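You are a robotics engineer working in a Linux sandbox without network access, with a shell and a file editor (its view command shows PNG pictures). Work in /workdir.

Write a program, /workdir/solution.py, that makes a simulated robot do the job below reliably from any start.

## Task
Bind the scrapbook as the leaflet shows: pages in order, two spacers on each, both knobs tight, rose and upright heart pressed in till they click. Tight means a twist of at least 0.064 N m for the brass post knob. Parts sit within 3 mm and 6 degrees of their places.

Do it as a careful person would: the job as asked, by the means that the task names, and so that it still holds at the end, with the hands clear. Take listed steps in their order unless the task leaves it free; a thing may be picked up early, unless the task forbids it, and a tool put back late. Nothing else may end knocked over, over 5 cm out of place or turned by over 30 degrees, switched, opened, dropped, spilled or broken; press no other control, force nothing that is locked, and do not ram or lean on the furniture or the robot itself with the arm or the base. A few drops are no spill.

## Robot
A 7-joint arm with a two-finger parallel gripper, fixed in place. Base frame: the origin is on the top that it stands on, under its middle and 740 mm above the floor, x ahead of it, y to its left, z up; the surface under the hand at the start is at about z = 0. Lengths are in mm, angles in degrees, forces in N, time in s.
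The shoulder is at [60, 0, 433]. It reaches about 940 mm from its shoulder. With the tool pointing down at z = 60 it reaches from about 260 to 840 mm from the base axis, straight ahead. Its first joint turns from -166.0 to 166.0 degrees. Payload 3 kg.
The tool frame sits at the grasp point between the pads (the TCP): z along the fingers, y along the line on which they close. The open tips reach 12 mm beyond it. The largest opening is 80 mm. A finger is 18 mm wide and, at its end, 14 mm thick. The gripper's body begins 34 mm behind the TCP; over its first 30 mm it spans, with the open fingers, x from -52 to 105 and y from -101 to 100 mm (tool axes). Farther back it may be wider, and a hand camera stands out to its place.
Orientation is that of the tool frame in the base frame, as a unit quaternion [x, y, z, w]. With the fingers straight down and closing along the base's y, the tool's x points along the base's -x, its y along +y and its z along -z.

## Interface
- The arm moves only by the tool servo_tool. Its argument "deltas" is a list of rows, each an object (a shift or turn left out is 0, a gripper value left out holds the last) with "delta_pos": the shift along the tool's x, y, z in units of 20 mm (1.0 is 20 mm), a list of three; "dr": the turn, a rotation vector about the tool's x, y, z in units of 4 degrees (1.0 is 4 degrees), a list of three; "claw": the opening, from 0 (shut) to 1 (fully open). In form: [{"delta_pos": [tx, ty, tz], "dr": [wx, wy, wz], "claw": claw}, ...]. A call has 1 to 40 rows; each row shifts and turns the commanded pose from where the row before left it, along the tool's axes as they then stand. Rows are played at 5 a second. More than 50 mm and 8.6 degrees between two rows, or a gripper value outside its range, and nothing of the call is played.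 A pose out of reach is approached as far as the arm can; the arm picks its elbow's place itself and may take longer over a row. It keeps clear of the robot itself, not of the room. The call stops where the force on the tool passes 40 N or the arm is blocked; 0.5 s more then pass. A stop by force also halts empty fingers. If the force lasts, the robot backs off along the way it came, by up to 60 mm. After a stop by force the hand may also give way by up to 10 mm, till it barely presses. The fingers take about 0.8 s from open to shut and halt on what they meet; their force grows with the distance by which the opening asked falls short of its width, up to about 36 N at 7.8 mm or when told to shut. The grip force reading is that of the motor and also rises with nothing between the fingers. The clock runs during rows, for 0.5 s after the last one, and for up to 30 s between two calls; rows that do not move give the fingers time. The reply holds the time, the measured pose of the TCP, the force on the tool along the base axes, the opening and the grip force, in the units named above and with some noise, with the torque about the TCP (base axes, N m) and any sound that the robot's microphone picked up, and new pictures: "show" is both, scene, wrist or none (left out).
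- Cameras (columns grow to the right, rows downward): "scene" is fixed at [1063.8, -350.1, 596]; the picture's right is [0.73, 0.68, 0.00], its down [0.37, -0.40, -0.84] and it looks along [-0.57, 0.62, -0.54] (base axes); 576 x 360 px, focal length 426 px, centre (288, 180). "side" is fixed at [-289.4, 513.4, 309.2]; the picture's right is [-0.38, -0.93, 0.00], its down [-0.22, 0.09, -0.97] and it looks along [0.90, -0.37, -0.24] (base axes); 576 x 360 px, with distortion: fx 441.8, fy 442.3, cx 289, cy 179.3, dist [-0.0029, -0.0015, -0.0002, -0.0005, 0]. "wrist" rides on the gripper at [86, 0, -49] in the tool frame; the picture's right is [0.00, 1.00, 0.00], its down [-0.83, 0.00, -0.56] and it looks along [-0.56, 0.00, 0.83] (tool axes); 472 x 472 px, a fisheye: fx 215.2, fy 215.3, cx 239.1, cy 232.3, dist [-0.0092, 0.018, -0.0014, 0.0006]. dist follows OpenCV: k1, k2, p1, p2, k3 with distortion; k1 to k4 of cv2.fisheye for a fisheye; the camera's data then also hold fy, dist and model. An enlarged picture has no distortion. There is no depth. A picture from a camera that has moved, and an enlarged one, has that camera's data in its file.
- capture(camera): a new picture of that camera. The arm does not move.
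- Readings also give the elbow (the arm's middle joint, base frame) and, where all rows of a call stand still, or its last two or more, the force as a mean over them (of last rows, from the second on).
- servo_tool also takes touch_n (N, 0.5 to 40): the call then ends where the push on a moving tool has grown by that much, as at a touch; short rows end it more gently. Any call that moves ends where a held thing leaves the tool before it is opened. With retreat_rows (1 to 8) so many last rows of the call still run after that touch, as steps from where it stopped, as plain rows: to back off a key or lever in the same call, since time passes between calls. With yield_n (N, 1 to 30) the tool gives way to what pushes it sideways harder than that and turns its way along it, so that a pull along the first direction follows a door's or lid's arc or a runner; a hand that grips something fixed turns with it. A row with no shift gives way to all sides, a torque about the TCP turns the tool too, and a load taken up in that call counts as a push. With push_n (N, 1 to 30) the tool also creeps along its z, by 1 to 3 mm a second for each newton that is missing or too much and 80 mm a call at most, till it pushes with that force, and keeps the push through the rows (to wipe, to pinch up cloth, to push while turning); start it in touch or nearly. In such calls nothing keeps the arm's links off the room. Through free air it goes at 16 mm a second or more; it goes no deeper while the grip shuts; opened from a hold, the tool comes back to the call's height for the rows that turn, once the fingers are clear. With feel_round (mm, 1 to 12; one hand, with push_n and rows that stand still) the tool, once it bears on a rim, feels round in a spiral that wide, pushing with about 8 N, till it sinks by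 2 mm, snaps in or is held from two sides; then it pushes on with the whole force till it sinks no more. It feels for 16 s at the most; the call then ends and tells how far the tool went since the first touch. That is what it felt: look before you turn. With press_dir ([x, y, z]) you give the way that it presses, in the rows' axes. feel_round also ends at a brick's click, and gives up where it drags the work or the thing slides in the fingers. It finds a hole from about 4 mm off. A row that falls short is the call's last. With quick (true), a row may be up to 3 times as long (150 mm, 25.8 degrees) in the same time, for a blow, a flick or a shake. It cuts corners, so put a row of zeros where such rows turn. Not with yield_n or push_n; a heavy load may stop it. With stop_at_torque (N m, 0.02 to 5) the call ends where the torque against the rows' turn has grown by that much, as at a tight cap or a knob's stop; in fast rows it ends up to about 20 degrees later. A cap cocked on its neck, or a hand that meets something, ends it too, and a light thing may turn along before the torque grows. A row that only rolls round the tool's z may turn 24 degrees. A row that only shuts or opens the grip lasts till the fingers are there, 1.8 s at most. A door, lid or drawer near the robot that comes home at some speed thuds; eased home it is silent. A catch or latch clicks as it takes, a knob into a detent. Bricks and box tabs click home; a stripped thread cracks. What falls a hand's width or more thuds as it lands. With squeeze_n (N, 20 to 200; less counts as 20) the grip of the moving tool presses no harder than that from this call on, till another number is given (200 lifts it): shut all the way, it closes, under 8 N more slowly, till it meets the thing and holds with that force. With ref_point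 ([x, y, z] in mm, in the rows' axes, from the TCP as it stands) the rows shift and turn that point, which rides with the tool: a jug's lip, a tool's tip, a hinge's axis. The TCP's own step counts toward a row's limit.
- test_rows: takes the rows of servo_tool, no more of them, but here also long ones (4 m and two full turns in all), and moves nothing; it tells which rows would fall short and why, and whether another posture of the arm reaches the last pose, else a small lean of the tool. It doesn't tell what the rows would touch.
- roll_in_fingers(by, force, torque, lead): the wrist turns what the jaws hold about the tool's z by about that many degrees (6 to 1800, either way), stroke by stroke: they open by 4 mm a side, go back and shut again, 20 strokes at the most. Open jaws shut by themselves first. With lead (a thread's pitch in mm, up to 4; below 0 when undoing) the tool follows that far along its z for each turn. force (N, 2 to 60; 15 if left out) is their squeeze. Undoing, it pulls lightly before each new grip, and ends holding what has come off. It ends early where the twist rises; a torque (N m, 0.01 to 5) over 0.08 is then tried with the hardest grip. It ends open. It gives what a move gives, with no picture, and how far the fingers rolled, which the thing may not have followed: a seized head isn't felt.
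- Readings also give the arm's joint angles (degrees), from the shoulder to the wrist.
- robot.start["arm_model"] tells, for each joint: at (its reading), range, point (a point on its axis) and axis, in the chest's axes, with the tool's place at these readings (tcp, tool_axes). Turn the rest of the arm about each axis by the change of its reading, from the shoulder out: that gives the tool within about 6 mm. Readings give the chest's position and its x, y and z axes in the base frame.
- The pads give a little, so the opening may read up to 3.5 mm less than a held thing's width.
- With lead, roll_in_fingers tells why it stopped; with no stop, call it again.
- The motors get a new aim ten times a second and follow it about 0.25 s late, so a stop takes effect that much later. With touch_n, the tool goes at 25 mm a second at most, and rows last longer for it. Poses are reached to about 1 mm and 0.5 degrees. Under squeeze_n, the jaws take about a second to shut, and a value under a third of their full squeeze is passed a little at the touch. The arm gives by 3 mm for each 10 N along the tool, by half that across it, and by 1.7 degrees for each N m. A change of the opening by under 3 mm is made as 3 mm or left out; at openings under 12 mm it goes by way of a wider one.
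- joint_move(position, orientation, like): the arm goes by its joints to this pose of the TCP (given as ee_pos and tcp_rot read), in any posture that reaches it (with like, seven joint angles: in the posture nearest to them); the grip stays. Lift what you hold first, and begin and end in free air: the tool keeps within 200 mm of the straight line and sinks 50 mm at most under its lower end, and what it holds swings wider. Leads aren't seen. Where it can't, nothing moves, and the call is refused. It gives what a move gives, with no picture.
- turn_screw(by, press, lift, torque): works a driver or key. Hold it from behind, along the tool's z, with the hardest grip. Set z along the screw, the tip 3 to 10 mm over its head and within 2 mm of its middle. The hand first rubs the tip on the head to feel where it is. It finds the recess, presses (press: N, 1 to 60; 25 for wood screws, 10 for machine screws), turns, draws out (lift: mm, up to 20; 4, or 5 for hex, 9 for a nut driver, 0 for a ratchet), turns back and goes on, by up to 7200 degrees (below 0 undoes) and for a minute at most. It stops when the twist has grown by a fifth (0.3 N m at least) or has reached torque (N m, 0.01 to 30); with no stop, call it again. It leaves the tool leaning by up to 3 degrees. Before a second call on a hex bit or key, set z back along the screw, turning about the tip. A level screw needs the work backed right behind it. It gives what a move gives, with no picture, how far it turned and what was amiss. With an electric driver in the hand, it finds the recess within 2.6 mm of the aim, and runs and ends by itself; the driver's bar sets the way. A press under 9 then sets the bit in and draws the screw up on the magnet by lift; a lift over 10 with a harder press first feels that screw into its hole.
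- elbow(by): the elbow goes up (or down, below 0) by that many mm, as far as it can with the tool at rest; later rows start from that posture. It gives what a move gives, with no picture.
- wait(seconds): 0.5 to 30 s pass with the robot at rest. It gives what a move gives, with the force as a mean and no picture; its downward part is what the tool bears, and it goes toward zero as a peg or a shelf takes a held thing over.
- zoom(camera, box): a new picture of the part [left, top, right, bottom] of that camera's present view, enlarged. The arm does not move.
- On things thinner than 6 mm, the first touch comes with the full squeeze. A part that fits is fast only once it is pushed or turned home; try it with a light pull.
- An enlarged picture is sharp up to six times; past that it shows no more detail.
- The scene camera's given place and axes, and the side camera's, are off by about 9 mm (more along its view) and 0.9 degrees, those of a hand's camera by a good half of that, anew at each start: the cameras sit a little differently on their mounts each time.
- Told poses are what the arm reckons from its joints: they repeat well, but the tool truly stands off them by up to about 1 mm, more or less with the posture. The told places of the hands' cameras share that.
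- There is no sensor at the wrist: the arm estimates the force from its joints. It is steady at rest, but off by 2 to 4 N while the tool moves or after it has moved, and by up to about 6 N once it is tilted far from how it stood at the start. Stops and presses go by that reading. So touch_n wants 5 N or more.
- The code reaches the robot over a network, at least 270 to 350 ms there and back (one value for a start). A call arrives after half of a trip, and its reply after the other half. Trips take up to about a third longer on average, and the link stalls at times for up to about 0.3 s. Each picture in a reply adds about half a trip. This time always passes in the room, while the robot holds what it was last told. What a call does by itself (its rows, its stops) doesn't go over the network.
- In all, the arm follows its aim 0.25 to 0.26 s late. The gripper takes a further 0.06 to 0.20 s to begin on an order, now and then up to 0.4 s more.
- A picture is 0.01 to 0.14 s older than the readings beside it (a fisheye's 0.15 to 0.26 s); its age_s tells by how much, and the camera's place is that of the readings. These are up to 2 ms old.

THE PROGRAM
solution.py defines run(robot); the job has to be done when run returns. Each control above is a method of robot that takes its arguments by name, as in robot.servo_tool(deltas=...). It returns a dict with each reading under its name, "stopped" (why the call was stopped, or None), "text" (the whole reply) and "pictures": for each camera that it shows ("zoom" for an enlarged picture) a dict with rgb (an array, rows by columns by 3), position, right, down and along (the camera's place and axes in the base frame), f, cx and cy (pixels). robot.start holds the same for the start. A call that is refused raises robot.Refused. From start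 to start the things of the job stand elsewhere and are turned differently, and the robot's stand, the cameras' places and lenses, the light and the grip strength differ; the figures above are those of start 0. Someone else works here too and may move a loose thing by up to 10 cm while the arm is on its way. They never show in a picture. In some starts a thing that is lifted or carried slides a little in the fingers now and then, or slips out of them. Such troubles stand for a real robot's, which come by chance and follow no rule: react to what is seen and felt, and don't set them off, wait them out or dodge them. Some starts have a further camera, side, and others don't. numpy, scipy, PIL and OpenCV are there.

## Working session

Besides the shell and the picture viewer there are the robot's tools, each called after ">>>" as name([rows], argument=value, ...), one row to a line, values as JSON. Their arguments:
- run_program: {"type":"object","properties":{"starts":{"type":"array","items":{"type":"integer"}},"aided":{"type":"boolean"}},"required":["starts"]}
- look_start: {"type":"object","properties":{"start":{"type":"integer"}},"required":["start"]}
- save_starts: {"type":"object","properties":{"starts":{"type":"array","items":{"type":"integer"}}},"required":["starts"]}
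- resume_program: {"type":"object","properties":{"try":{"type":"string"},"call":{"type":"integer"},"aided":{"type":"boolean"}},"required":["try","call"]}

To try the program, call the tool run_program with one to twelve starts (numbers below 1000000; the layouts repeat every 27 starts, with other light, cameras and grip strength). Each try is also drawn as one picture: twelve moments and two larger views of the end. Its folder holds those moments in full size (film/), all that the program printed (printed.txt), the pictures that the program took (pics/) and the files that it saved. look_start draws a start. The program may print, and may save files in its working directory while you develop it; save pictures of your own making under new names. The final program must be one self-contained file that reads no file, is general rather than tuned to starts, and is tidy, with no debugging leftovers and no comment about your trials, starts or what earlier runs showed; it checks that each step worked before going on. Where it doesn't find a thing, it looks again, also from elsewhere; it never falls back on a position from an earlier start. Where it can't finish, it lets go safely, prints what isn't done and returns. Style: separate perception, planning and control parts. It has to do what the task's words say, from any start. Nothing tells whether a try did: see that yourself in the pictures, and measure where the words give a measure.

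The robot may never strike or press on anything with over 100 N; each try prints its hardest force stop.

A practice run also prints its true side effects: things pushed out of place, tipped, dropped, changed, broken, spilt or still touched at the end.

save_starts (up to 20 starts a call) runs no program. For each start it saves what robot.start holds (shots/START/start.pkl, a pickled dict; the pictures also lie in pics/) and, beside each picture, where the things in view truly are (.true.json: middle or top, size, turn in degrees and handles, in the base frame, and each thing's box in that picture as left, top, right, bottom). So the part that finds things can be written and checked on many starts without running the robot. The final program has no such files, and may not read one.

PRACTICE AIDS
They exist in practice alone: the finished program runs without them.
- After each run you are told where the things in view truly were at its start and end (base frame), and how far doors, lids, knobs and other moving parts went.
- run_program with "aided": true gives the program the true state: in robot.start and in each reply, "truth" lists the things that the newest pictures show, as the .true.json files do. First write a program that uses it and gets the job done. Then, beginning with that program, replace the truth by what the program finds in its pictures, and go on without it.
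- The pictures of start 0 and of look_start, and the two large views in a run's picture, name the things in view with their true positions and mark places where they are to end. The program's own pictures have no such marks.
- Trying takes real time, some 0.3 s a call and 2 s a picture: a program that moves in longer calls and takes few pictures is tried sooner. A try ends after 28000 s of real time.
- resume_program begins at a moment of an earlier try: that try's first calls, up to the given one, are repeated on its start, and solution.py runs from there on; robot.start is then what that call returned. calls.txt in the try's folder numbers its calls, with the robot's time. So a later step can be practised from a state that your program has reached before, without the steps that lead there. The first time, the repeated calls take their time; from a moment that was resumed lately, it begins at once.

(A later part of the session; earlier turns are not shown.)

```bash
cd /workdir; cat src/d_fit.py src/e_find.py
```

```text
FAINT_EDGE = 0.07


def find_edges(shape, place, view, reach):
    """Searches the picture across each of the shape's edges, up to reach mm to either side.

    Gives the edge points, the direction searched, how far off the edge was found, and how
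    distinct it is (0 to 1).
    """
    rows = turned(shape.edges_seen_from(apply(np.linalg.inv(place), view.eye)), place)
    rows = rows[view.sees(rows[:, :3])]
    if not len(rows):
        return np.zeros((0, 8))
    points, cues = rows[:, :3], rows[:, 9:]
    across = unit(np.cross(rows[:, 3:6], view.eye - points))
    pixel = view.pixel_size(place[:3, 3])
    spacing = max(0.6 * pixel, reach / 9)
    count = max(3, int(round(reach / spacing)))
    offsets = np.arange(-count - 3, count + 4) * spacing
    blur = 0.75 * 2 ** max(0, int(round(np.log2(spacing / pixel))))
    profile = view.tones_at(points[:, None] + offsets[:, None] * across[:, None], blur)
    drop = profile[:, :-4] - profile[:, 4:]
    strength = np.where(cues.any(1)[:, None], np.maximum(np.sum(drop * cues[:, None], -1), 0),
                        np.linalg.norm(drop * [1.0, 1.5, 1.5], axis=-1))
    before, here, after = strength[:, :-2], strength[:, 1:-1], strength[:, 2:]
    offsets = offsets[3:-3]
    distinct = here ** 2 / (here ** 2 + FAINT_EDGE ** 2) * ((here >= before) & (here > after))
    best = np.argmax(distinct * here ** 0.3 * np.exp(-(offsets / offsets[-1]) ** 2), axis=1)
    before, here, after, distinct = (a[np.arange(len(best)), best]
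                                     for a in (before, here, after, distinct))
    between = np.clip((after - before) / (2 * (2 * here - before - after) + 1e-9), -0.5, 0.5)
    return np.c_[points, across, offsets[best] + between * spacing, distinct]


def find_petal_tips(shape, place, view, reach):
    """Like find_edges, for the rose: compares how far out its petals reach in every direction."""
    tips = apply(place, shape.bodies[0])
    middle = tips.mean(0)
    axes = turn_between(UP, unit(view.eye - middle))

    def flat(rays):
        local = rays @ axes
        return local[:, :2] / -local[:, 2:] * np.linalg.norm(view.eye - middle)

    ways = ring(1, 0, 48)
    expected = flat(tips - view.eye) @ ways[:, :2].T
    seen = flat(view.rays(view.red_outline)) @ ways[:, :2].T
    seen = seen[(seen - expected.max(0)).max(1) < 3 + 2 * reach]
    offsets = seen.max(0, initial=-99) - expected.max(0)
    outermost = tips[expected.argmax(0)]
    found = np.c_[outermost, ways @ axes.T, offsets, np.abs(offsets) < 2 * reach]
    return found[view.sees(outermost)]


def moved(place, twist):
    """A pose after a small shift (mm) and a turn (rad) about its own origin."""
    return pose(cv2.Rodrigues(twist[3:])[0] @ place[:3, :3], place[:3, 3] + twist[:3])


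def twist_between(a, b):
    return np.r_[b[:3, 3] - a[:3, 3], cv2.Rodrigues(b[:3, :3] @ a[:3, :3].T)[0][:, 0]]


def slopes(found, about):
    """How the edge offsets change with a twist about a point."""
    return np.c_[found[:, 3:6], np.cross(found[:, :3] - about, found[:, 3:6])]


def solve(slope, offsets, weights, scale, stiffness, pull):
    """Robust least squares, with springs that pull the unknowns towards given values."""
    step = np.zeros(slope.shape[1])
    for _ in range(4):
        weight = weights / (1 + ((offsets - slope @ step) / scale) ** 2) / (0.3 + scale) ** 2
        step = np.linalg.solve(slope.T @ (slope * weight[:, None]) + stiffness,
                               slope.T @ (weight * offsets) + stiffness @ pull)
    return step


def springs(shift, turn, axes=np.eye(3)):
    """Stiffness for a pose known to within so many mm and degrees along the given axes."""
    stiffness = np.zeros((6, 6))
    stiffness[:3, :3] = axes @ np.diag(np.ones(3) / np.square(shift)) @ axes.T
    stiffness[3:, 3:] = axes @ np.diag(np.ones(3) / np.radians(turn) ** 2) @ axes.T
    return stiffness


LOOSE = springs(6, 20)


def evidence(shape, place, view, reach):
    return (find_petal_tips if shape is ROSE_SHAPE else find_edges)(shape, place, view, reach)


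def support(shape, place, views, slack=0.0):
    """How many of the shape's edge points the pictures bear out, and how many are in view."""
    hits, count = 0.0, 0
    for view in views:
        near = max(slack, shape.slack, 1.3 * view.pixel_size(place[:3, 3]))
        found = evidence(shape, place, view, 2 * near)
        hits, count = hits + np.sum(found[:, 7] * np.exp(-(found[:, 6] / near) ** 2)), count + len(found)
    return float(hits), count


def agreement(shape, place, views, slack=0.0):
    """The share of the shape's edges that the pictures bear out."""
    hits, count = support(shape, place, views, slack)
    return hits / max(count, 20)


def fit(shape, place, views, reaches, stiffness=LOOSE, anchor=None):
    """Moves a pose till the shape lies on what the views show; springs tie it to the anchor."""
    for reach in reaches if views else ():
        found = np.vstack([evidence(shape, place, view, reach) for view in views])
        pull = np.zeros(6) if anchor is None else twist_between(place, anchor)
        place = moved(place, solve(slopes(found, place[:3, 3]), found[:, 6], found[:, 7],
                                   reach / 3, stiffness, pull))
    return place


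def calibrate(mount, shape, place, views, reaches):
    """Finds the camera's error on its mount together with the pose of a thing that lies level."""
    level = level_pose(place[:3, 3], yaw(place))
    stiffness = np.zeros((12, 12))
    stiffness[:6, :6], stiffness[6:, 6:] = springs((30, 30, 0.1), (0.03, 0.03, 10)), springs(8, 1)
    for reach in reaches:
        rows, slope = [], []
        for view in views:
            found = find_edges(shape, place, view, reach)
            by_camera = -slopes(found, view.eye) @ np.kron(np.eye(2), view.camera[:3, :3])
            rows.append(found)
            slope.append(np.c_[slopes(found, place[:3, 3]), by_camera])
        found = np.vstack(rows)
        pull = np.r_[twist_between(place, level), twist_between(mount.error, np.eye(4))]
        step = solve(np.vstack(slope), found[:, 6], found[:, 7], reach / 3, stiffness, pull)
        place = moved(place, step[:6])
        mount.error = mount.error @ moved(np.eye(4), step[6:])
    return place


def match_patches(plan, patches, count, barred=None, core=None, hue_weight=3.0):
    """The level poses at which coloured patches fit a plan best, best first, with their scores.

    The core, if any, is a part of the drawing that has to fit by itself as well.
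    """
    middle = patches[0][0].mean(0)
    half = int(np.linalg.norm(patches[0][0] - middle, axis=1).max() / plan.step) + 1
    emphasis = np.float32([1, hue_weight, hue_weight])
    picture = cv2.copyMakeBorder(plan.tones * emphasis, *[half] * 4, cv2.BORDER_REPLICATE)
    picture -= picture.mean((0, 1))
    picture += np.random.default_rng(0).normal(0, 0.03, picture.shape).astype(np.float32)

    def draw(polygons, turn):
        drawing = np.zeros((2 * half + 1, 2 * half + 1, 3), np.float32)
        for corners, value in polygons:
            cells = ((corners - middle) @ spin(UP, turn).T)[:, :2] / plan.step + half
            cv2.fillConvexPoly(drawing, np.int32(8 * cells), np.float64(value).tolist(), shift=3)
        return drawing

    zones = [[corners for corners, _ in patches]] + ([] if core is None else [[core]])
    found = []
    for turn in range(0, 360, 12):
        drawing = draw([(corners, tones(colour) * emphasis) for corners, colour in patches], turn)
        masks = [draw([(corners, (1, 1, 1)) for corners in zone], turn) for zone in zones]
        scores = np.mean([np.nan_to_num(cv2.matchTemplate(picture, drawing, cv2.TM_CCOEFF_NORMED,
                                                          mask=mask)) for mask in masks], axis=0)
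        scores[~plan.seen if barred is None else barred | ~plan.seen] = -1
        row, column = np.unravel_index(np.argmax(scores), scores.shape)
        centred = level_pose(plan.point(column, row), yaw(plan.frame) + turn)
        found.append((float(scores[row, column]), centred @ pose(at=-middle)))
    return sorted(found, key=lambda match: -match[0])[:count]


def best_fit(shape, starts, views, reaches, stiffness=LOOSE, tied=False):
    """The best of the fits from several starting poses, and its agreement with the views."""
    places = [fit(shape, start, views, reaches, stiffness, start if tied else None) for start in starts]
    return max(((place, agreement(shape, place, views)) for place in places), key=lambda one: one[1])


def find_book(view):
    """The book's rough pose in a wide view from high up, or None."""
    plan = Plan([view], pose(at=(0, 0, MAT_TOP + 4)), (100, 900), (-750, 750), 5)
    score, place = match_patches(plan, BOOK_PATCHES, 1, core=AROUND_JIG)[0]
    return raised(place, -4) if score > 0.4 else None


def sharpen_book(book, view):
    """The book's pose in a nearer view, given a rough one, and its agreement with the view."""
    plan = Plan([view], raised(book, 6), (-130, 230), (-160, 160), 2.5)
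    matches = match_patches(plan, [(AROUND_JIG, BROWN), *BOOK_PATCHES[2:]], 4)
    return best_fit(BOOK_SHAPE, [raised(place, -6) for _, place in matches], [view],
                    (7, 6, 5, 4, 3, 2, 2), springs((20, 20, 15), (1, 1, 15)), tied=True)


def find_leaflet(book, views, last_seen):
    """The leaflet stands behind the mat; this finds just where."""
    starts = [book @ level_pose((48 + x, y, -MAT_TOP), turn)
              for x in (-16, 0, 16) for y in range(194, 270, 8) for turn in (-5, 0, 5)]
    place, score = best_fit(LEAFLET_SHAPE, [last_seen, *starts], views, (10, 6, 4, 2),
                            springs((20, 20, 0.1), (0.1, 0.1, 3)), tied=True)
    return place if score > 0.5 else last_seen


def nearest_views(views, point, count):
    seeing = [view for view in views if view.sees(point[None])[0]]
    return sorted(seeing, key=lambda view: view.pixel_size(point))[:count]


def sheet_by_colour(place, views):
    """Which sheet lies at a pose, told by the colour of its face beside that of its spine."""
    def hue(x0, x1):
        points = apply(place, lattice(x0, x1, -40, 40, PAGE_THICK, 4))
        seen = [view.tones_at(points[None])[0][view.sees(points)] for view in views]
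        return np.median(np.vstack([np.zeros((1, 3)), *seen]), axis=0)[1:]

    shift = (hue(20, 31) + hue(90, 104)) / 2 - hue(-8, 12)
    return min(SHEETS, key=lambda kind: np.linalg.norm(
        shift - (tones(kind.patches[0][1]) - tones(BEIGE))[1:]))


def find_sheet(kind, plan, views, barred, last_seen):
    """The pose of a page or of the cover, first by its colours and then by its edges, or None."""
    best, best_score = None, 0.4
    if kind is FRONT_COVER:  # it has no colour of its own, but is lighter than all that it lies on
        matches = match_patches(plan, [(rectangle(*JIG, 0), BROWN), *kind.patches], 5, barred, hue_weight=0.5)
    else:
        matches = match_patches(plan, kind.patches, 5, barred)
    guesses = [[raised(start, -4), raised(start, -12)] for likeness, start in matches if likeness > 0.4]
    for starts in guesses + [[place] for place in last_seen]:
        near = nearest_views(views, apply(starts[0], kind.middle), 2)
        place, score = best_fit(kind.shape, starts, near, (8, 6, 5, 4, 3, 2, 2), springs(8, 3))
        if score > best_score and sheet_by_colour(place, near) is kind:
            best, best_score = place, score
    return best


def find_fallen_sheet(kind, book, views):
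    """The pose of a sheet that lies on the book or leans on it, or None."""
    about, starts = pose(at=kind.middle), []
    tips = [np.eye(3)] + [spin(axis, lean) for lean in (16, 32) for axis in ring(1, 0, 6)]
    for height in (20, 38, 56, 74):
        plan = Plan(views[:1], raised(book, height), (-130, 230), (-150, 150), 3)
        starts += [start @ about @ pose(tip) @ np.linalg.inv(about)
                   for _, start in match_patches(plan, kind.patches, 2) for tip in tips]
    places = [fit(kind.shape, start, views, (12, 10, 8, 6, 4, 3, 2), springs(10, 10)) for start in starts]
    places = [place for place in places if sheet_by_colour(place, views) is kind]
    places.sort(key=lambda place: -support(kind.shape, place, views, 1.0)[0])
    if places:
        place, _ = best_fit(kind.shape, places[:4], views, (3, *FINE))
        return place if is_there(kind, place, views) else None


Cue = namedtuple('Cue', 'blend radius threshold height')
CUES = {'red': Cue((0, 0, 1), 15, 0.3, 18), 'yellow': Cue((0, 1, 0), 9, 0.15, 10),
        'light': Cue((1, 1 / 3, 2 / 3), 8, 0.15, 6)}


def spot_small_parts(plan, eye, solids, stands):
    """Cue, place and strength of each small blob that stands out from the mat or the table."""
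    spots = []
    hidden = plan.shadow(solids, eye, 2.5) | ~plan.seen
    behind_stands = plan.shadow(stands, eye, 1.5)
    for cue, (blend, radius, threshold, _) in CUES.items():
        tone = plan.tones @ np.float32(blend)
        free = np.float32(~hidden & ~behind_stands if cue == 'light' else ~hidden)
        total, share = (cv2.GaussianBlur(layer, (0, 0), 14 / plan.step) for layer in (tone * free, free))
        tone = np.where(free, tone, total / (share + 1e-6)).astype(np.float32)
        tone = cv2.GaussianBlur(tone, (0, 0), 1 / plan.step)
        tone = cv2.morphologyEx(tone, cv2.MORPH_CLOSE, disc(6 / plan.step))  # fills holes and dark seams
        rise = cv2.morphologyEx(tone, cv2.MORPH_TOPHAT, disc(1.7 * radius / plan.step)) * free
        kernel = np.float32(disc(radius / plan.step))
        strength = cv2.filter2D(np.minimum(rise, 3 * threshold), -1, kernel / kernel.sum())
        strength = cv2.GaussianBlur(strength, (0, 0), 2 / plan.step) / threshold
        peaks = (strength > 1) & (strength == cv2.dilate(strength, disc(1.2 * radius / plan.step)))
        for row, column in np.argwhere(peaks):
            point = plan.point(column, row)
            inner, outer = (np.percentile(tone[plan.around(point, share * radius)], 70)
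                            for share in (0.7, 1.7))
            new = all(np.linalg.norm(point - other) > CUES[name].radius + 3 for name, other, _ in spots)
            if new and inner - outer > 0.4 * threshold:
                spots.append((cue, point, float(strength[row, column])))
    return spots


def spot_by_parallax(views, frame, extent, solids):
    """Places on a printed, flat face where the views differ, so that something stands up from it."""
    x0, x1, y0, y1 = extent
    plans = [Plan([view], frame, (x0 + 1, x1 - 1), (y0 + 1, y1 - 1), 0.7) for view in views]
    frees = [plan.seen & ~plan.shadow(solids, view.eye, 2) for plan, view in zip(plans, views)]
    total, pairs = 0, 0
    for a, b in itertools.combinations(range(len(views)), 2):
        free = np.float32(frees[a] & frees[b])
        change = (plans[a].tones - plans[b].tones) * free[..., None]
        sheen = cv2.GaussianBlur(change, (0, 0), 12) / (cv2.GaussianBlur(free, (0, 0), 12)[..., None] + 1e-6)
        total += cv2.morphologyEx(np.linalg.norm(change - sheen, axis=2) * free, cv2.MORPH_OPEN, disc(1))
< truncated lines 297-307 >
...lean)
        for turn, floor in itertools.product(range(0, 360, 30), floors):
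            axes = spin(UP, turn) @ tipped
            middle = at_height(point, eye, floor - ((kind.points - kind.middle) @ axes[2]).min())
            if kind in (SPACER, KNOB) and lean % 180 == 0:  # turning changes nothing: try beside it
                middle = middle + turn / 60 * spin(UP, 4.6 * turn)[:, 0]
            yield pose(axes, middle - axes @ kind.middle)


FINE = (2, 1.5, 1, 1, 0.6, 0.6)
AT_REST = springs((10, 10, 0.1), (0.1, 0.1, 40))


def recognise(kinds, views, point, floors):
    """Which of the kinds lies at a spot of the first view, and how.

    Resting by itself is likelier than leaning, and nothing sinks into the floor.
    """
    results = []
    for kind, resting in itertools.product(kinds, (True, False)):
        leans, stiffness = (kind.rests, AT_REST) if resting else (kind.rests + kind.leans, LOOSE)
        places = [fit(kind.shape, start, views, (4, 3, 2), stiffness)
                  for start in resting_poses(kind, leans, views[0].eye, point, floors)]
        places.sort(key=lambda place: -agreement(kind.shape, place, views, 1.0))
        for place in places[:6]:
            place = fit(kind.shape, place, views, FINE, stiffness)
            sunk = max(0, min(floors) - 1 - apply(place, kind.points)[:, 2].min())
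            results.append((agreement(kind.shape, place, views) + (resting - sunk) / 10, kind, place))
    return max(results, key=lambda result: result[0])[1:]


def recognise_near(kinds, views, point, floors, thorough):
    """The part that lies at a spot, or None; a thorough search also starts beside the spot."""
    for start in [point, *(point + ring(5, 0, 5) if thorough else ())]:
        kind, place = recognise(kinds, views, start, floors)
        if is_there(kind, place, views):
            return Thing(kind, place)
    return None


def measure_hold(kind, expected, view):
    """The hand's pose in the frame of the part that it holds, and how well the view agrees.

    One view tells little about depth, so a part is taken to have kept its place across the
    fingers unless the view clearly says otherwise.
    """
    def merit(place):
        hits, count = support(kind.shape, place, [view])
        return hits - 0.3 * count

    place, axes = view.hand @ np.linalg.inv(expected), view.hand[:3, :3]
    kept, free = springs((0.3, 1, 2), (4, 6, 4), axes), springs((3, 1, 3), (4, 8, 4), axes)
    best = fit(kind.shape, place, [view], (2.5, *FINE), free if kind.sheet else kept, place)
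    slips = [np.zeros(6)]
    if agreement(kind.shape, best, [view]) < 0.68:
        slips += [np.r_[axes @ (x, 0, z), axes[:, 1] * np.radians(swing)]
                  for x in (-4, 0, 4) for z in (-3, 0, 3, 6) for swing in (-24, -12, -4, 4, 12, 24)]
    about = pose(at=kind.middle)
    starts = [moved(place @ about, slip) @ np.linalg.inv(about) for slip in slips]
    other = max((fit(kind.shape, start, [view], (3, *FINE), free, start) for start in starts), key=merit)
    sideways = np.linalg.norm(np.cross(other[:3, 3] - place[:3, 3], unit(view.eye - place[:3, 3])))
    telling = sideways > 0.9 or apart(other, place)[1] > 5 or len(slips) > 1
    best = other if telling and merit(other) > merit(best) + 0.15 * abs(merit(best)) + 2 else best
    return np.linalg.inv(best) @ view.hand, agreement(kind.shape, best, [view])


class Thing:
    """A part. One with a strength was only spotted from afar, and may be of a like kind."""

    def __init__(self, kind, place, strength=None):
        self.kind, self.place, self.strength = kind, place, strength
        self.rough, self.tries = strength is not None, 0

    @property
    def middle(self):
        return apply(self.place, self.kind.middle)

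    @property
    def solids(self):
        if self.rough:
            radius = self.kind.radius + 2
            return [self.middle + lathe((radius, -radius), (radius, 0.5 * radius), (4, radius))]
        return [apply(self.place, solid) for solid in self.kind.solids]


class Scene:
    """Where the book, the leaflet and the loose parts are, and what is on the book already."""

    def __init__(self, book):
        self.book, self.loose, self.built = book, [], [Thing(BACK_COVER, book)]
        self.leaflet = book @ pose(at=(48, MAT[3], -MAT_TOP))

    def on_board(self, *solids):
        return [apply(self.book, solid) for solid in solids]

    def stands(self):
        return self.on_board(*(apply(stand, STAND_BODY) for stand in STANDS))

    def large_solids(self):
        """All that stands on the mat or the table and is no small loose part."""
        face = apply(self.leaflet, LEAFLET_FACE)
        things = self.built + [thing for thing in self.loose if thing.kind.sheet]
        return [*self.on_board(slab(JIG, 0, 6.2), *POSTS, BEYOND_BOARD),
                np.vstack([face, face * [1, 1, 0]]), ROBOT_STAND,
                *(solid for thing in things for solid in thing.solids)]

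    def solids(self):
        small = [solid for thing in self.loose if not thing.kind.sheet for solid in thing.solids]
        return [*self.on_board(slab(MAT, -MAT_TOP, 0)), *self.large_solids(), *self.stands(), *small]

    def floors(self, point, around):
        """The heights of what a part near a point may rest on: mat, table, or the hole of a stand."""
        x, y, _ = apply(np.linalg.inv(self.book), point)
        inside = min(x - MAT[0], MAT[1] - x, y - MAT[2], MAT[3] - y)
        near_stand = any(level_distance((x, y), stand[:2, 3]) < around for stand in STANDS)
        levels = ((0, inside > -around), (-MAT_TOP, inside < around), (6, near_stand))
        return [self.book[2, 3] + level for level, possible in levels if possible]

    def spots(self, view, plan):
        """Rough things for the small parts that a view shows on a plan."""
        things = []
        for cue, point, strength in spot_small_parts(plan, view.eye, self.large_solids(), self.stands()):
            kind = next(kind for kind in SMALL_PARTS if kind.cue == cue)
            middle = at_height(point, view.eye, self.floors(point, 0)[0] + CUES[cue].height)
            things.append(Thing(kind, pose(at=middle - kind.middle), strength))
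        return things

    def take_stock(self, views):
        """Finds the leaflet and the loose parts in wide views."""
        self.leaflet = find_leaflet(self.book, views, self.leaflet)
        frame = raised(self.book, 4)
        plan = Plan(views, frame, *AREA, 3.5)
        earlier, self.loose = self.loose, []
        for kind in SHEETS:
            if all(thing.kind is not kind for thing in self.built):
                barred = plan.shadow(self.large_solids(), frame[:3, 3] + 1e5 * UP, 10)
                place = find_sheet(kind, plan, views, barred,
                                   [thing.place for thing in earlier if thing.kind is kind])
                self.loose += [] if place is None else [Thing(kind, place)]
        self.spot_all(views)

    def spot_all(self, views):
        """Adds the small parts that wide views show, each as the nearest view has it."""
        spotted = [(view.pixel_size(thing.middle), view, thing) for view in views
                   for thing in self.spots(view, Plan([view], raised(self.book, 4), *AREA, 1.5))]
        for _, view, thing in sorted(spotted, key=lambda one: one[0]):
            new = all(level_distance(thing.middle, other.middle) > 13 for other in self.loose)
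            trusted = nearest_views(views, thing.middle, 2 if thing.strength > 1.5 else 1)
            self.loose += [thing] if new and view in trusted else []

    def identify(self, thing, views):
        """Works out from close views just how a part lies, and any small ones right next to it."""
        if thing.kind.sheet:
            starts = [raised(thing.place, rise) for rise in (0, -5, 5)]
            place, _ = best_fit(thing.kind.shape, starts, views, (6, 4, 3, *FINE))
            self.loose.remove(thing)
            if is_there(thing.kind, place, views) and sheet_by_colour(place, views) is thing.kind:
                self.loose.append(Thing(thing.kind, place))
            return
        if not thing.rough:
            place = fit(thing.kind.shape, thing.place, views, FINE, AT_REST)
            if is_there(thing.kind, place, views):
                thing.place = place
                return
        near = [other for other in self.loose if level_distance(other.middle, thing.middle) < 40]
        self.loose = [other for other in self.loose if other.kind.sheet or other not in near]
        plan = Plan(views[:1], pose(at=thing.middle), (-70, 70), (-70, 70), 1)
        for spot in sorted(self.spots(views[0], plan), key=lambda one: -one.strength):
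            off = level_distance(spot.middle, thing.middle)
            if off < 46 and self.is_new(spot):
                kinds = [kind for kind in SMALL_PARTS if kind.cue == spot.kind.cue]
                found = recognise_near(kinds, views, spot.middle, self.floors(spot.middle, 10), off < 15)
                spot.tries = int(off < 15) + thing.tries
                if found is None and spot.strength > 1.3 or found is not None and self.is_new(found):
                    self.loose.append(found or spot)

    def forget_near(self, point):
        self.loose = [thing for thing in self.loose if np.linalg.norm(thing.middle - point) > 7]

    def is_new(self, thing):
        return all(np.linalg.norm(thing.middle - other.middle) > 10
                   for other in self.loose + self.built if not other.kind.sheet)

    def search_sheet(self, base, kind, views):
        """Adds to the loose parts those of a kind that lie on a sheet; tells whether there are any."""
        block, count = base.kind.solids[0], len(self.loose)
        faces = [raised(base.place, level) for level in (block[:, 2].min(), block[:, 2].max())]
        standing = self.on_board(*POSTS) + [solid for thing in self.built if not thing.kind.sheet
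                                            for solid in thing.solids if solid[0, 2] > base.place[2, 3]]
        if kind is SPACER:
            points = (spot_by_parallax(views, faces[0], PAGE, [*standing, apply(base.place, block)])
                      + spot_by_parallax(views, faces[1], BLOCK, standing))
        else:
            plans = [(Plan([view], faces[1], (-25, 120), (-58, 58), 1), view.eye) for view in views[:2]]
            points = [point for plan, eye in plans
                      for cue, point, _ in spot_small_parts(plan, eye, standing, []) if cue == kind.cue]
        for point in points:
            over = apply(np.linalg.inv(base.place), point) * [1, 1, 0]
            if self.is_new(Thing(kind, pose(at=point))):
                floors = [apply(face, over)[2] for face in faces]
                found = recognise_near([kind], views, point + 4 * UP, floors, True)
                self.loose += [found] if found is not None and self.is_new(found) else []
        return len(self.loose) > count

    @property
    def top_sheet(self):
        return [thing for thing in self.built if thing.kind.sheet][-1]

    def seat(self, step):
        """Where a step's part belongs; the sockets are wherever the cover has come to lie."""
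        if step.kind in CHARMS:
            return self.top_sheet.place @ pose(at=(*SOCKETS[step.name], COVER_THICK + BLOCK_THICK))
        return self.book @ step.seat

    def threaded_hole(self, place):
        """The middle of a sheet's hole through which a post runs, or None."""
        spots = [(0, y, 0) for _, y in POST_SIDES]
        for hole, post in itertools.product(apply(place, spots), apply(self.book, spots)):
            if level_distance(hole, post) < 4 and hole[2] < post[2] + POST_TOP:
                return hole
        return None

    def book_is_covered(self):
        middle = apply(self.book, (48, 0, 0))
        return any(thing.kind.sheet and thing.middle[2] > MAT_TOP + 12
                   and level_distance(thing.middle, middle) < 130 for thing in self.loose)

    def sight_stack(self, views):
        """The pose of the back cover with all that is on it, in the jig or out of it, or None."""
        top = self.top_sheet
        marks = turned(top.kind.shape.marks, np.linalg.inv(self.book) @ top.place)
        lowest = min(marks[:, 2].max() + 2, POST_TOP - 7)
        posts = [np.maximum(post, (-99, -99, lowest)) for post in POSTS]
        starts = [self.book] + [self.book @ pose(at=point) for point in ring(7, 4, 8)]
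        place, score = best_fit(Shape([marks], posts, GOLDEN, 1.5), starts, views, (8, 6, 4, 3, *FINE))
        posts = Shape([], posts, GOLDEN, 1.5)
        place = fit(posts, place, views, FINE, springs((1, 1, 0.1), (0.1, 0.1, 1)), place)
        return place if score > 0.45 and agreement(posts, place, views) > 0.35 else None

    def move_book(self, place):
        for thing in self.built:
            thing.place = place @ np.linalg.inv(self.book) @ thing.place
        self.book = place

    def sight_cover(self, views, play):
        """Measures how the cover lies on the posts, given about how far it may be off."""
        cover = self.top_sheet
        stiffness = springs((play, play, 0.3), (0.2, 0.2, play))
        place = fit(COVER_SHAPE, cover.place, views, (2.5, *FINE), stiffness, cover.place)
        if agreement(COVER_SHAPE, place, views) > 0.45:
            cover.place = level_pose(place[:3, 3], yaw(place))


def is_there(kind, place, views):
    """Whether the views bear out a part at a pose: all of them together, and each by itself."""
    scores = [agreement(kind.shape, place, [view]) for view in views]
    return np.mean(scores) > 0.45 and min(scores) > 0.3


def centred(kind, place, hand):
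    """The hand's pose in a part's frame, once the fingers have drawn the part into their middle."""
    hold = np.linalg.inv(place) @ hand
    across = (kind.solids[0] - hold[:3, 3]) @ hold[:3, 1]
    return shifted(hold, hold[:3, 1] * (across.min() + across.max()) / 2)


def find_on_seat(kind, seat, views):
    """The pose of a part that should be in its seat or just over it, and how well the views agree."""
    rises = {KNOB: (0, 3, 6), HEART: (0, 2), ROSE: (0, 2)}.get(kind, (0,))
    turns = {HEART: range(-24, 25, 12), ROSE: range(0, 360, 15)}.get(kind, (0,))
    starts = [seat @ level_pose((0, 0, rise), turn) for rise in rises for turn in turns]
    play = {HEART: 0.6, ROSE: 1.0}.get(kind, 0.3)
    stiffness = springs(2, 3) if kind.sheet else springs((play, play, 3), (7 * play, 7 * play, 10))
    return best_fit(kind.shape, starts, views, (3, *FINE), stiffness, tied=True)


def is_home(kind, place, seat):
    """Whether a part sits in its seat, with something to spare."""
    turn = 0 if kind.round else abs(wrap(yaw(place) - yaw(seat)))
    shift, lean = (3.0, 9.0) if kind in CHARMS else (1.8, 4.5)  # a charm's click tells more than its looks
    return apart(place, seat)[0] < shift and tilt(place) < lean and turn < 4
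```

```bash
cd /workdir; cat src/f_plan.py src/g_arm.py
```

```text
# ======================================================================================
# Planning
# ======================================================================================

def wrist_of(hand):
    return hand[:3, 3] - 210 * hand[:3, 2] - SHOULDER


def twist_of(hand):
    """How far the hand is turned on the wrist; near 47 and 407 the last joint is at its end."""
    return (heading_of(hand) - bearing(wrist_of(hand)) - 47) % 360 + 47


def strain(hand):
    """0 for a pose that the arm takes with ease, 1 at the limit of what it can do."""
    wrist, fingers, twist = wrist_of(hand), hand[:3, 2], twist_of(hand)
    lengthwise = wrist @ fingers
    crosswise = np.sqrt(wrist @ wrist - lengthwise ** 2) - WRIST_OFFSET
    reach = np.hypot(lengthwise, crosswise)
    forearm = np.arccos(min(1, (reach ** 2 + FOREARM ** 2 - UPPER_ARM ** 2) / (2 * FOREARM * reach)))
    bent_back = np.degrees(forearm - np.arctan2(crosswise, lengthwise))
    return max(0, (275 - reach) / 60, (reach - 680) / 39, (92 - twist) / 50, (twist - 362) / 50,
               (bent_back - 6) / 15)


def box_points(low, high, step):
    """Points on the front and the sides of a box in the tool's axes."""
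    spans = [np.linspace(a, b, int(np.ceil((b - a) / step)) + 1) for a, b in zip(low, high)]
    points = np.stack(np.meshgrid(*spans), -1).reshape(-1, 3)
    return points[(points[:, 0] == low[0]) | (points[:, 0] == high[0]) | (points[:, 2] == high[2])]


@functools.cache
def hand_points(narrow, wide, berth=2.5):
    """Points on the hand, with a berth round its body and the fingers anywhere between two openings."""
    fingers = [box_points(low, high, 3) for low, high in finger_boxes(narrow, wide)]
    body = [box_points(low - berth, high + berth, 5.5 if high[2] > -50 else 11) for low, high in BODY_BOXES]
    return np.vstack([*fingers, *body, ring(140, -150, 40), ring(100, -150, 30)])


def carried_points(kind, hold):
    """Points on a held part, in the tool's axes."""
    underside = lattice(PAGE[0], 120, *COVER[2:], 0, 8) if kind.sheet else kind.points[:0]
    return apply(np.linalg.inv(hold), np.vstack([kind.points, underside]))


class Room:
    """A map of heights over the table, in cells of 1 mm, to keep the hand off all that is there."""

    CORNER, SIZE = np.array([-560, -380]), np.array([1220, 880])

    def __init__(self, scene):
        self.book, self.grown = scene.book, {}
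        self.frame = pose(at=(*-self.CORNER, MAT_TOP)) @ np.linalg.inv(scene.book)
        self.heights = np.zeros(self.SIZE, np.float32)
        for solid in scene.solids():
            self.draw(apply(self.frame, solid))

    def draw(self, solid):
        low = np.clip(np.floor(solid[:, :2].min(0)), 0, self.SIZE - 1).astype(int)
        high = np.clip(np.ceil(solid[:, :2].max(0)) + 1, low + 1, self.SIZE).astype(int)
        xs, ys = np.mgrid[low[0]:high[0], low[1]:high[1]] + 0.5
        top = np.full(xs.shape, np.inf)
        for a, b, c, d in ConvexHull(np.vstack([solid, solid * [1, 1, 0] - UP])).equations:
            if c > -0.5:
                top = np.minimum(top, -(a * xs + b * ys + d) / max(c, 1e-3))
        cells = self.heights[low[0]:high[0], low[1]:high[1]]
        np.maximum(cells, top, out=cells, casting='same_kind')

    def above(self, points, margin):
        """How high points are above whatever stands within a margin of them."""
        if margin not in self.grown:
            self.grown[margin] = cv2.dilate(self.heights, disc(margin))
        local = apply(self.frame, points)
        cells = np.clip(local[:, :2].astype(int), 0, self.SIZE - 1)
        return local[:, 2] - self.grown[margin][cells[:, 0], cells[:, 1]]

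    def clearance(self, hand, points, margin):
        return float(self.above(apply(hand, points), margin).min())

    def in_sight(self, eye, point):
        return self.above(np.linspace(point + 22 * unit(eye - point), eye, 40), 3).min() > 0

    def openness(self):
        return cv2.distanceTransform(np.uint8(self.heights < MAT_TOP + 32), cv2.DIST_L2, 5)

    def headroom(self, point):
        """How far a point is from all that is tall enough to meet the gripper's body."""
        return self.openness[tuple(apply(self.frame, point)[:2].astype(int))]

    def free_spots(self, radius):
        """Points on the mat or the table with nothing else within a radius."""
        grid = lattice(MAT[0], MAT[1], -220, MAT[3] - 60, 0, 22)
        cells = (grid[:, :2] - self.CORNER).astype(int)
        spots = []
        for level in (MAT_TOP, 0):
            even = np.uint8(np.abs(self.heights - level) < 0.5)
            free = cv2.distanceTransform(even, cv2.DIST_L2, 5)[cells[:, 0], cells[:, 1]] > radius
            spots += list(apply(self.book, grid[free] + (level - MAT_TOP) * UP))
        return spots


def swing(a, b):
    """Poses from a to b on an arc about the arm's base, the hand turning the way that it can."""
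    turn = twist_of(b) - twist_of(a) + bearing(wrist_of(b)) - bearing(wrist_of(a))
    poses = line(a, b, 35, 8, turn)
    ends = [(level_distance(end[:2, 3], SHOULDER), bearing(end[:3, 3] - SHOULDER)) for end in (a, b)]
    for step, (radius, around) in zip(poses, np.linspace(*ends, len(poses) + 1)[1:]):
        step[:2, 3] = (SHOULDER + radius * spin(UP, around)[:, 0])[:2]
    return poses


def free_height(room, hand, points):
    """The least height of the TCP at which the hand can move about freely where it is."""
    lowest = apply(hand, points)[:, 2].min() - MAT_TOP
    return hand[2, 3] - min(room.clearance(hand, points, 10) - 10, lowest - 36)


def route(room, start, goal, points):
    """Poses from start to goal: straight up, over whatever is in the way, and straight down."""
    height = max(free_height(room, step, points) for step in [start, *swing(start, goal)])
    top, over = (raised(end, max(0, height - end[2, 3])) for end in (start, goal))
    up = [*line(start, top, 40, 8), top] if top[2, 3] > start[2, 3] + 2 else []
    down = [over, *line(over, goal, 30, 8)] if over[2, 3] > goal[2, 3] + 2 else [goal]
    return up + swing(top, over) + down


def hover_over(room, hand, points, least):
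    """The pose straight above, from which the hand can go elsewhere."""
    return raised(hand, max(least, free_height(room, hand, points) - hand[2, 3]))


def viewpoints(room, point, slant, distance, heading, pitch, unlike=None):
    """Poses of the hand, best first, from which the camera sees a point.

    The point is to lie at about a distance from the camera, and at a slant to the fingers' way.
    Heading and pitch are wishes. The view is to differ from that of the eye named as unlike.
    """
    options = []
    for turn, lean, extra in itertools.product(range(-165, 181, 15), {pitch, *range(-30, 46, 15)},
                                               (0, 25, 60)):
        axes = hand_axes(heading + turn, lean)
        sight = CAMERA_ON_HAND[:3, 3] + (distance + extra) * spin(Y, -slant)[:, 2]
        hand = pose(axes, point - axes @ sight)
        cost = abs(turn) / 60 + abs(lean - pitch) / 15 + extra / 30
        options += [(cost + 4 * strain(hand), hand)] if strain(hand) < 0.9 else []
    points = hand_points(0, FULL_OPENING)
    for _, hand in sorted(options, key=lambda option: option[0]):
        eye = apply(hand, CAMERA_ON_HAND[:3, 3])
        if (free_height(room, hand, points) < hand[2, 3] + 1 and room.in_sight(eye, point)
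                and (unlike is None or angle(eye - point, unlike - point) > 24)):
            yield hand


Hold = namedtuple('Hold', 'cost matrix width makeshift')  # the matrix: the hand in the part's frame
Stance = namedtuple('Stance', 'cost hand')
Pick = namedtuple('Pick', 'cost hold grasp drop')
FINGER_GAP = 4
STEEPEST = -np.cos(np.radians(63))  # the upward part of the fingers' way when they lean the most


def width_across(kind, hold):
    return round(np.ptp((kind.solids[0] if kind.sheet else kind.points) @ hold[:3, 1]))


@functools.cache
def holds_for(kind):
    """Ways to hold a kind of part, the surest first."""
    holds = []
    pitches = {sign * size for sign in (-1, 1) for size in (0, 7, 14, 20, 25, 31, 37, 46, 55, 64, 73, 90)}
    pitches |= {pitch + 180 for pitch in pitches if kind is not SPACER}
    slides = (0, -9, 9, -17, 17) if kind.sheet else (0,)
    for (rank, heading), pitch in itertools.product(enumerate(kind.headings), pitches):
        axes = hand_axes(heading, pitch)
        across = (kind.solids[0] - kind.middle) @ axes[:, 1]
        for slide, aside, depth in itertools.product(slides, (0, -3, 3, -6, 6), kind.depths):
            pinch = kind.middle + slide * spin(UP, heading)[:, 0]
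            hold = pose(axes, pinch - axes @ (aside, -(across.min() + across.max()) / 2, depth))
            over_face = apply(hold, [[-9, 0, TIP], [9, 0, TIP]])[:, 2].min() - kind.solids[0][:, 2].min()
            if not kind.sheet or abs(pitch) < 40 and 0.9 < over_face < 2.7:
                cost = (abs(wrap(pitch)) / 22 + abs(slide) / 14 + abs(aside) / 5
                        + abs(depth - kind.depths[0]) / 1.5 + 2 * (rank // 2)
                        + max(0, -wrap(pitch)) / 30)  # the camera then sees the part edge on
                holds.append(Hold(cost, hold, round(np.ptp(across)), False))
    return sorted(holds, key=lambda hold: hold.cost)


def makeshift_holds(thing):
    """Ways to pinch a small part just as it lies, good enough to carry it to an open spot."""
    holds = []
    for heading, pitch in itertools.product(range(0, 360, 5), (*range(-16, 17, 4), 23, -23, 32, -32, 42)):
        axes = hand_axes(heading, pitch)
        points = apply(thing.place, thing.kind.points) @ axes
        left, right = (points[across > across.max() - 0.7] for across in (-points[:, 1], points[:, 1]))
        span, (x, y, _) = right.mean(0) - left.mean(0), (left.mean(0) + right.mean(0)) / 2
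        skew, depth = angle(span, Y), max(left[:, 2].min(), right[:, 2].min())
        for aside, overlap in itertools.product((0, -2, 2, -4, 4, -6, 6), (5.5, 4, 2.5)):
            if skew < 26 and abs(aside) + abs(span[0]) / 2 < 8:
                hand = pose(axes, axes @ (x + aside, y, depth + overlap - TIP))
                cost = skew / 8 + abs(span[0]) + abs(pitch) / 22 + abs(aside) / 3 + (5.5 - overlap) / 1.5
                holds.append(Hold(cost, np.linalg.inv(thing.place) @ hand,
                                  round(np.ptp(points[:, 1])), True))
    return sorted(holds, key=lambda hold: hold.cost)


def alike(kind, place):
    """The poses that count as the same for a part; for a round one, its y axis is level in the first."""
    if not kind.round:
        return [place]
    if kind is SPACER and tilt(place) > 90:
        place = place @ FLIPPED
    uphill = bearing(place[2, :2]) if tilt(place) > 3 else 0
    places = [place @ pose(spin(UP, uphill + turn)) for turn in range(0, 360, 15)]
    return places + [one @ FLIPPED for one in places if kind is SPACER and tilt(place) > 65]


def stances(room, hands, width, now, rise=0.0, berth=2.5):
    """Those poses of the hand that are free and in reach, best first; it may stay higher by the rise."""
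    points, found = hand_points(width, min(width + 2 * FINGER_GAP, FULL_OPENING), berth), []
    for hand in hands:
        if abs(hand[2, 1]) > 0.26 or hand[2, 2] > STEEPEST:
            continue
        effort = max(strain(hand), strain(raised(hand, 50)))
        lift = max(0.0, 0.4 - room.clearance(hand, points, 1)) if effort < 1 else np.inf
        if lift <= rise:
            hand = raised(hand, lift)
            crowding = sum(room.clearance(hand, points, margin) < 0 for margin in (2, 4, 7))
            turning = abs(twist_of(hand) - twist_of(now)) / 200
            found.append(Stance(3 * effort + 0.7 * crowding + lift / 8 + turning, hand))
    return sorted(found, key=lambda stance: stance.cost)


def seat_stances(room, kind, hold, seat, now, spare=0.0):
    """Where the hand may let go of a part that it puts in its seat, best first.

    A small part may be let go a little above its seat; the spare is kept back from that.
    """
    if kind is KNOB:
        off_axis = np.linalg.norm(hold[:2, 3]) > 1.5 or angle(hold[:3, 2], -UP) > 4
        hands = [place @ hold for place in alike(kind, seat) if not off_axis]
        return stances(room, [hand for hand in hands if 140 < twist_of(hand) < 320], 25, now)
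    to_post_top = POST_TOP - apply(np.linalg.inv(room.book), seat[:3, 3])[2]
    rise = 0 if kind.sheet else (min(24, to_post_top - 6) if kind is SPACER else 5.0) - spare
    return stances(room, [place @ hold for place in alike(kind, seat)], width_across(kind, hold), now, rise)


def usual_axes(kind, hold):
    """How a held part is best let go: the usual way up, as far as both fingers can stay level."""
    closing = kind.usual @ hold[:3, 1]
    return turn_between(closing, closing * [1, 1, 0]) @ kind.usual


def shortfall(kind, hold):
    """By about how many degrees the hand, close over the table, fails to turn a part the usual way up."""
    hand = usual_axes(kind, hold) @ hold[:3, :3]
    pitch = np.clip(wrap(bearing((-hand[2, 2], hand[2, 0])) - 15) + 15, -25, 55)
    return angle(hold[:3, :3] @ hand_axes(0, pitch)[2], kind.usual[2])


def rest_stances(room, kind, hold, now):
    """Where the hand may put a part down so that it comes to lie the usual way, best first."""
    spots = room.free_spots(92 if kind.sheet else 42) or room.free_spots(82 if kind.sheet else 25)
    spots.sort(key=lambda spot: abs(level_distance(spot, now[:3, 3]) - 110) + 10 * (MAT_TOP - spot[2])
               + 1.5 * awkwardness(spot) + 12 * max(0, 115 - room.headroom(spot)))
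    turns = (0, 180) if kind.sheet else range(0, 360, 30)
    far_off = shortfall(kind, hold) > 30  # it has to be tipped over an edge, so each degree counts
    rise, weight = (11.0, 0.3) if far_off else (4.0, 0.07)
    usual, found = usual_axes(kind, hold), []
    for rest in sorted(range(-176, 177, 4 if far_off else 8), key=abs):
        tipped = usual @ spin(hold[:3, 1], rest)
        if found and weight * abs(rest) > min(stance.cost for stance in found):
            break
        if (tipped @ hold[:3, 2])[2] > STEEPEST:
            continue
        low = -(kind.points - kind.middle) @ (UP if kind.sheet else tipped[2])  # a sheet swings flat
        hands = []
        for spot, turn in itertools.product(spots[:30:5], turns):
            axes = spin(UP, yaw(room.book) + turn) @ tipped
            hands.append(pose(axes, spot + low.max() * UP - axes @ kind.middle) @ hold)
        found += [Stance(cost + weight * abs(rest), hand)
                  for cost, hand in stances(room, hands, width_across(kind, hold), now, rise)]
    return sorted(found, key=lambda stance: stance.cost)


def varied(options, poses_of):
    """Leaves out each option whose poses are much like those of an earlier one."""
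    given = []
    for option in options:
        poses = poses_of(option)
        if not any(all(np.less(apart(a, b), (25, 10)).all() for a, b in zip(poses, old)) for old in given):
            given.append(poses)
            yield option


def with_rests(room, kind, picks):
    """The picks, best first, each with some places to put the part down."""
    for pick in varied(sorted(picks, key=lambda pick: pick.cost), lambda pick: [pick.grasp]):
        rests = varied(rest_stances(room, kind, pick.hold.matrix, pick.grasp), lambda rest: rest[1:])
        yield from (pick._replace(drop=rest.hand) for rest in itertools.islice(rests, 3))


def picks_by_cost(room, thing, seat, now):
    """Ways to pick a part up, best first: for its seat, or else to put it down in a better way."""
    places, direct, indirect = alike(thing.kind, thing.place), [], []
    for hold in holds_for(thing.kind):
        direct.sort(key=lambda pick: pick.cost)
        while direct and direct[0].cost < hold.cost + 0.6:
            yield direct.pop(0)
        grasps = stances(room, [place @ hold.matrix for place in places], hold.width, now)[:3]
        sure = grasps and angle(hold.matrix[:3, 2], -UP) < (40 if thing.kind in CHARMS else 57)
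        drops = seat_stances(room, thing.kind, hold.matrix, seat, grasps[0].hand, 1.0) if sure else []
        for cost, hand in grasps:
            direct += [Pick(hold.cost + cost + drop.cost, hold, hand, drop.hand) for drop in drops[:2]]
            if not drops:
                unturned = 0.3 * shortfall(thing.kind, hold.matrix)
                indirect.append(Pick(hold.cost + cost + unturned, hold, hand, None))
    yield from sorted(direct, key=lambda pick: pick.cost)
    yield from with_rests(room, thing.kind, indirect)
    holds = [] if thing.kind.sheet else makeshift_holds(thing)
    for berth in (2.5, 0.5):
        picks = (Pick(hold.cost + cost, hold, hand, None) for hold in holds
                 for cost, hand in stances(room, [thing.place @ hold.matrix], hold.width, now, 0, berth))
        yield from with_rests(room, thing.kind, itertools.islice(picks, 300))


def plan_picks(room, thing, seat, now):
    """The best ways to pick a part up that really differ."""
    picks = varied(picks_by_cost(room, thing, seat, now), lambda pick: [pick.grasp, pick.drop])
    return itertools.islice(picks, 40)


def plan_drags(room, thing, now):
    """Ways to draw a sheet into easier reach under the shut fingers: their pose on it, and the shift."""
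    face, drags = thing.kind.solids[0][:, 2].min(), []
    footprint = apply(thing.place, lattice(PAGE[0], 120, *COVER[2:], 0, 8))
    spots = apply(thing.place, [(10, 0, face), *((60, y, face + BLOCK_THICK) for y in (-16, 0, 16))])
    ways = [length * way for length in (90, 55) for way in ring(1, 0, 18)]
    for spot, way in itertools.product(spots, ways):
        gain = awkwardness(thing.middle) - awkwardness(thing.middle + way)
        swept = np.vstack([footprint + share * way for share in (0.2, 0.4, 0.6, 0.8, 1)])
        swept[:, 2] = spot[2] - room.above(spot[None], 1)[0]
        if gain > 25 and room.above(swept, 3).min() > -1:
            drags.append((-gain / 20 - (spot - thing.middle) @ unit(way) / 30, spot, way))
    for _, spot, way in sorted(drags, key=lambda drag: drag[0])[:12]:
        leans = [hand_axes(turn, pitch) for turn in range(0, 360, 20) for pitch in (0, -12, -22, 15, 30)]
        hands = [pose(axes, spot - axes @ (9 * -np.sign(axes[2, 0].round(2)), 0, TIP)) for axes in leans]
        hands = [hand for hand in hands if all(
            room.clearance(shifted(hand, share * way + 1.5 * UP), hand_points(0, 0), 6) > 0
            for share in np.linspace(0, 1, 10))]
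        for _, hand in stances(room, hands, 0, now)[:2]:
            yield hand, way


def awkwardness(point):
    """How far a point lies outside the ring in which the arm works with ease."""
    return max(0.0, abs(level_distance(point, SHOULDER) - 480) - 60)


# ======================================================================================
# Control
# ======================================================================================

class Arm:
    """Moves the hand, works the gripper and takes pictures."""

    MOST_ROWS = 40
    GIVE = 0.35  # mm for each N of push

    def __init__(self, robot):
        self.robot, self.reading = robot, robot.start
        picture = robot.start['pictures']['wrist']
        self.mount = Mount(picture)
        self.offset = np.zeros(3)  # from the told place of the TCP to that which the camera implies
        self.aim = self.view_of(picture).hand  # the commanded pose
        self.clicked = False

    def note(self, reply):
        self.reading = reply
        self.clicked |= any(line.startswith('heard') and ('snap' in line or 'click' in line)
                            for line in reply['text'].splitlines())

    @property
    def hand(self):
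        return shifted(hand_pose(self.reading), self.offset)

    @property
    def width(self):
        return self.reading['width']

    def view_of(self, picture):
        view = View(picture, self.mount, self.width)
        self.offset = view.hand[:3, 3] - self.reading['ee_pos']
        return view

    def capture(self):
        return self.view_of(self.robot.capture(camera='wrist')['pictures']['wrist'])

    def zoom(self, point, radius):
        """An enlarged picture of what lies within a radius of a point."""
        camera, size = self.mount.camera(self.hand), self.mount.lens['rgb'].shape[0]
        half = np.clip(radius / np.linalg.norm(point - camera[:3, 3]) * self.mount.lens['f'], 40, 130)
        middle = np.clip(to_pixels(self.mount.lens, camera, point), half, size - half)
        corners = [int(round(value)) for value in (*(middle - half), *(middle + half))]
        return self.view_of(self.robot.zoom(camera='wrist', box=corners)['pictures']['zoom'])

    def rows(self, poses):
        steps = [np.linalg.inv(a) @ b for a, b in zip([self.aim, *poses], poses)]
        return [{'delta_pos': (step[:3, 3] / 20).tolist(),
                 'dr': (Rotation.from_matrix(step[:3, :3]).as_rotvec(degrees=True) / 4).tolist()}
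                for step in steps]

    def reaches(self, poses):
        """Whether the arm can follow the poses from where it is."""
        kept = np.unique(np.linspace(0, len(poses) - 1, self.MOST_ROWS).round().astype(int))
        try:
            reply = self.robot.test_rows(deltas=self.rows([poses[index] for index in kept]))
        except self.robot.Refused:
            return False
        return 'every row is in reach' in reply['text']

    def follow(self, poses, opening=None, **guards):
        """Plays the poses and a moment's rest; tells whether the hand got to the last of them."""
        poses = [*poses, poses[-1]]
        for first in range(0, len(poses), self.MOST_ROWS):
            part = poses[first:first + self.MOST_ROWS]
            rows = self.rows(part)
            if opening is not None:
                rows[0]['claw'] = min(1.0, opening / FULL_OPENING)
            self.note(self.robot.servo_tool(deltas=rows, **guards))
            distance, turn = apart(self.hand, part[-1])
            self.aim = self.hand if self.reading['stopped'] or distance > 2.5 or turn > 2 else part[-1]
            if self.reading['stopped'] or distance > 12 or turn > 5:
                return False
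        return True

    def jump(self, goal):
        """Goes to a pose by the joints, in whatever posture reaches it."""
        try:
            self.note(self.robot.joint_move(
                position=(goal[:3, 3] - self.offset).tolist(),
                orientation=Rotation.from_matrix(goal[:3, :3]).as_quat().tolist()))
        except self.robot.Refused as refusal:
            raise Trouble('a pose is out of reach') from refusal
        self.aim = self.hand

    def settle(self, goal, tolerance=0.35):
        """Nudges the hand till it is measured to be at a pose near by, or meets something."""
        for _ in range(4):
            distance, turn = apart(self.hand, goal)
            if distance < tolerance and turn < 0.3:
                break
            if distance > 8 or turn > 5:
                raise Trouble('the hand is not where it was sent')
            if not self.follow([moved(self.aim, twist_between(self.hand, goal) * 0.85)], touch_n=8):
                return
        self.aim = goal

    def lower(self, goal, touch, slow=10.0, pace=2.5):
        """Goes straight to a pose, the last stretch slowly; tells whether nothing was in the way."""
        way = goal[:3, 3] - self.aim[:3, 3]
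        near = shifted(goal, -unit(way) * min(slow, np.linalg.norm(way)))
        return self.follow(line(self.aim, near, 20, 4) + line(near, goal, pace, 4), touch_n=touch)

    def reach(self, goal, tolerance=0.35, slow=0.0):
        """Goes straight down to a pose and settles there; tells whether nothing was in the way."""
        if self.lower(goal, 8, slow, 3) or self.hand[2, 3] < goal[2, 3] + 1.5:
            self.settle(goal, tolerance)
        return apart(self.hand, goal)[0] < 1.8

    def lift(self, by):
        top = raised(self.aim, by)
        clear = raised(self.aim, min(by, 8))
        return self.follow(line(self.aim, clear, 4, 4) + line(clear, top, 20, 4))

    def set_opening(self, opening, **guards):
        self.follow([self.aim], opening, **guards)

    def push(self, force, **guards):
        """Pushes straight down with a force, from where the hand is."""
        self.note(self.robot.servo_tool(deltas=[{'delta_pos': [0, 0, 0]}] * 8, push_n=force,
                                        press_dir=(-self.aim[2, :3]).tolist(), **guards))
        self.aim = raised(self.hand, -force * self.GIVE)

    def roll(self, by, torque):
        """Screws what is between the fingers on or off; tells whether the twist rose to the torque."""
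        self.note(self.robot.roll_in_fingers(by=by, force=15, torque=torque, lead=float(np.sign(by))))
        self.aim = self.hand
        return 'rose to the torque' in (self.reading['stopped'] or '')
```

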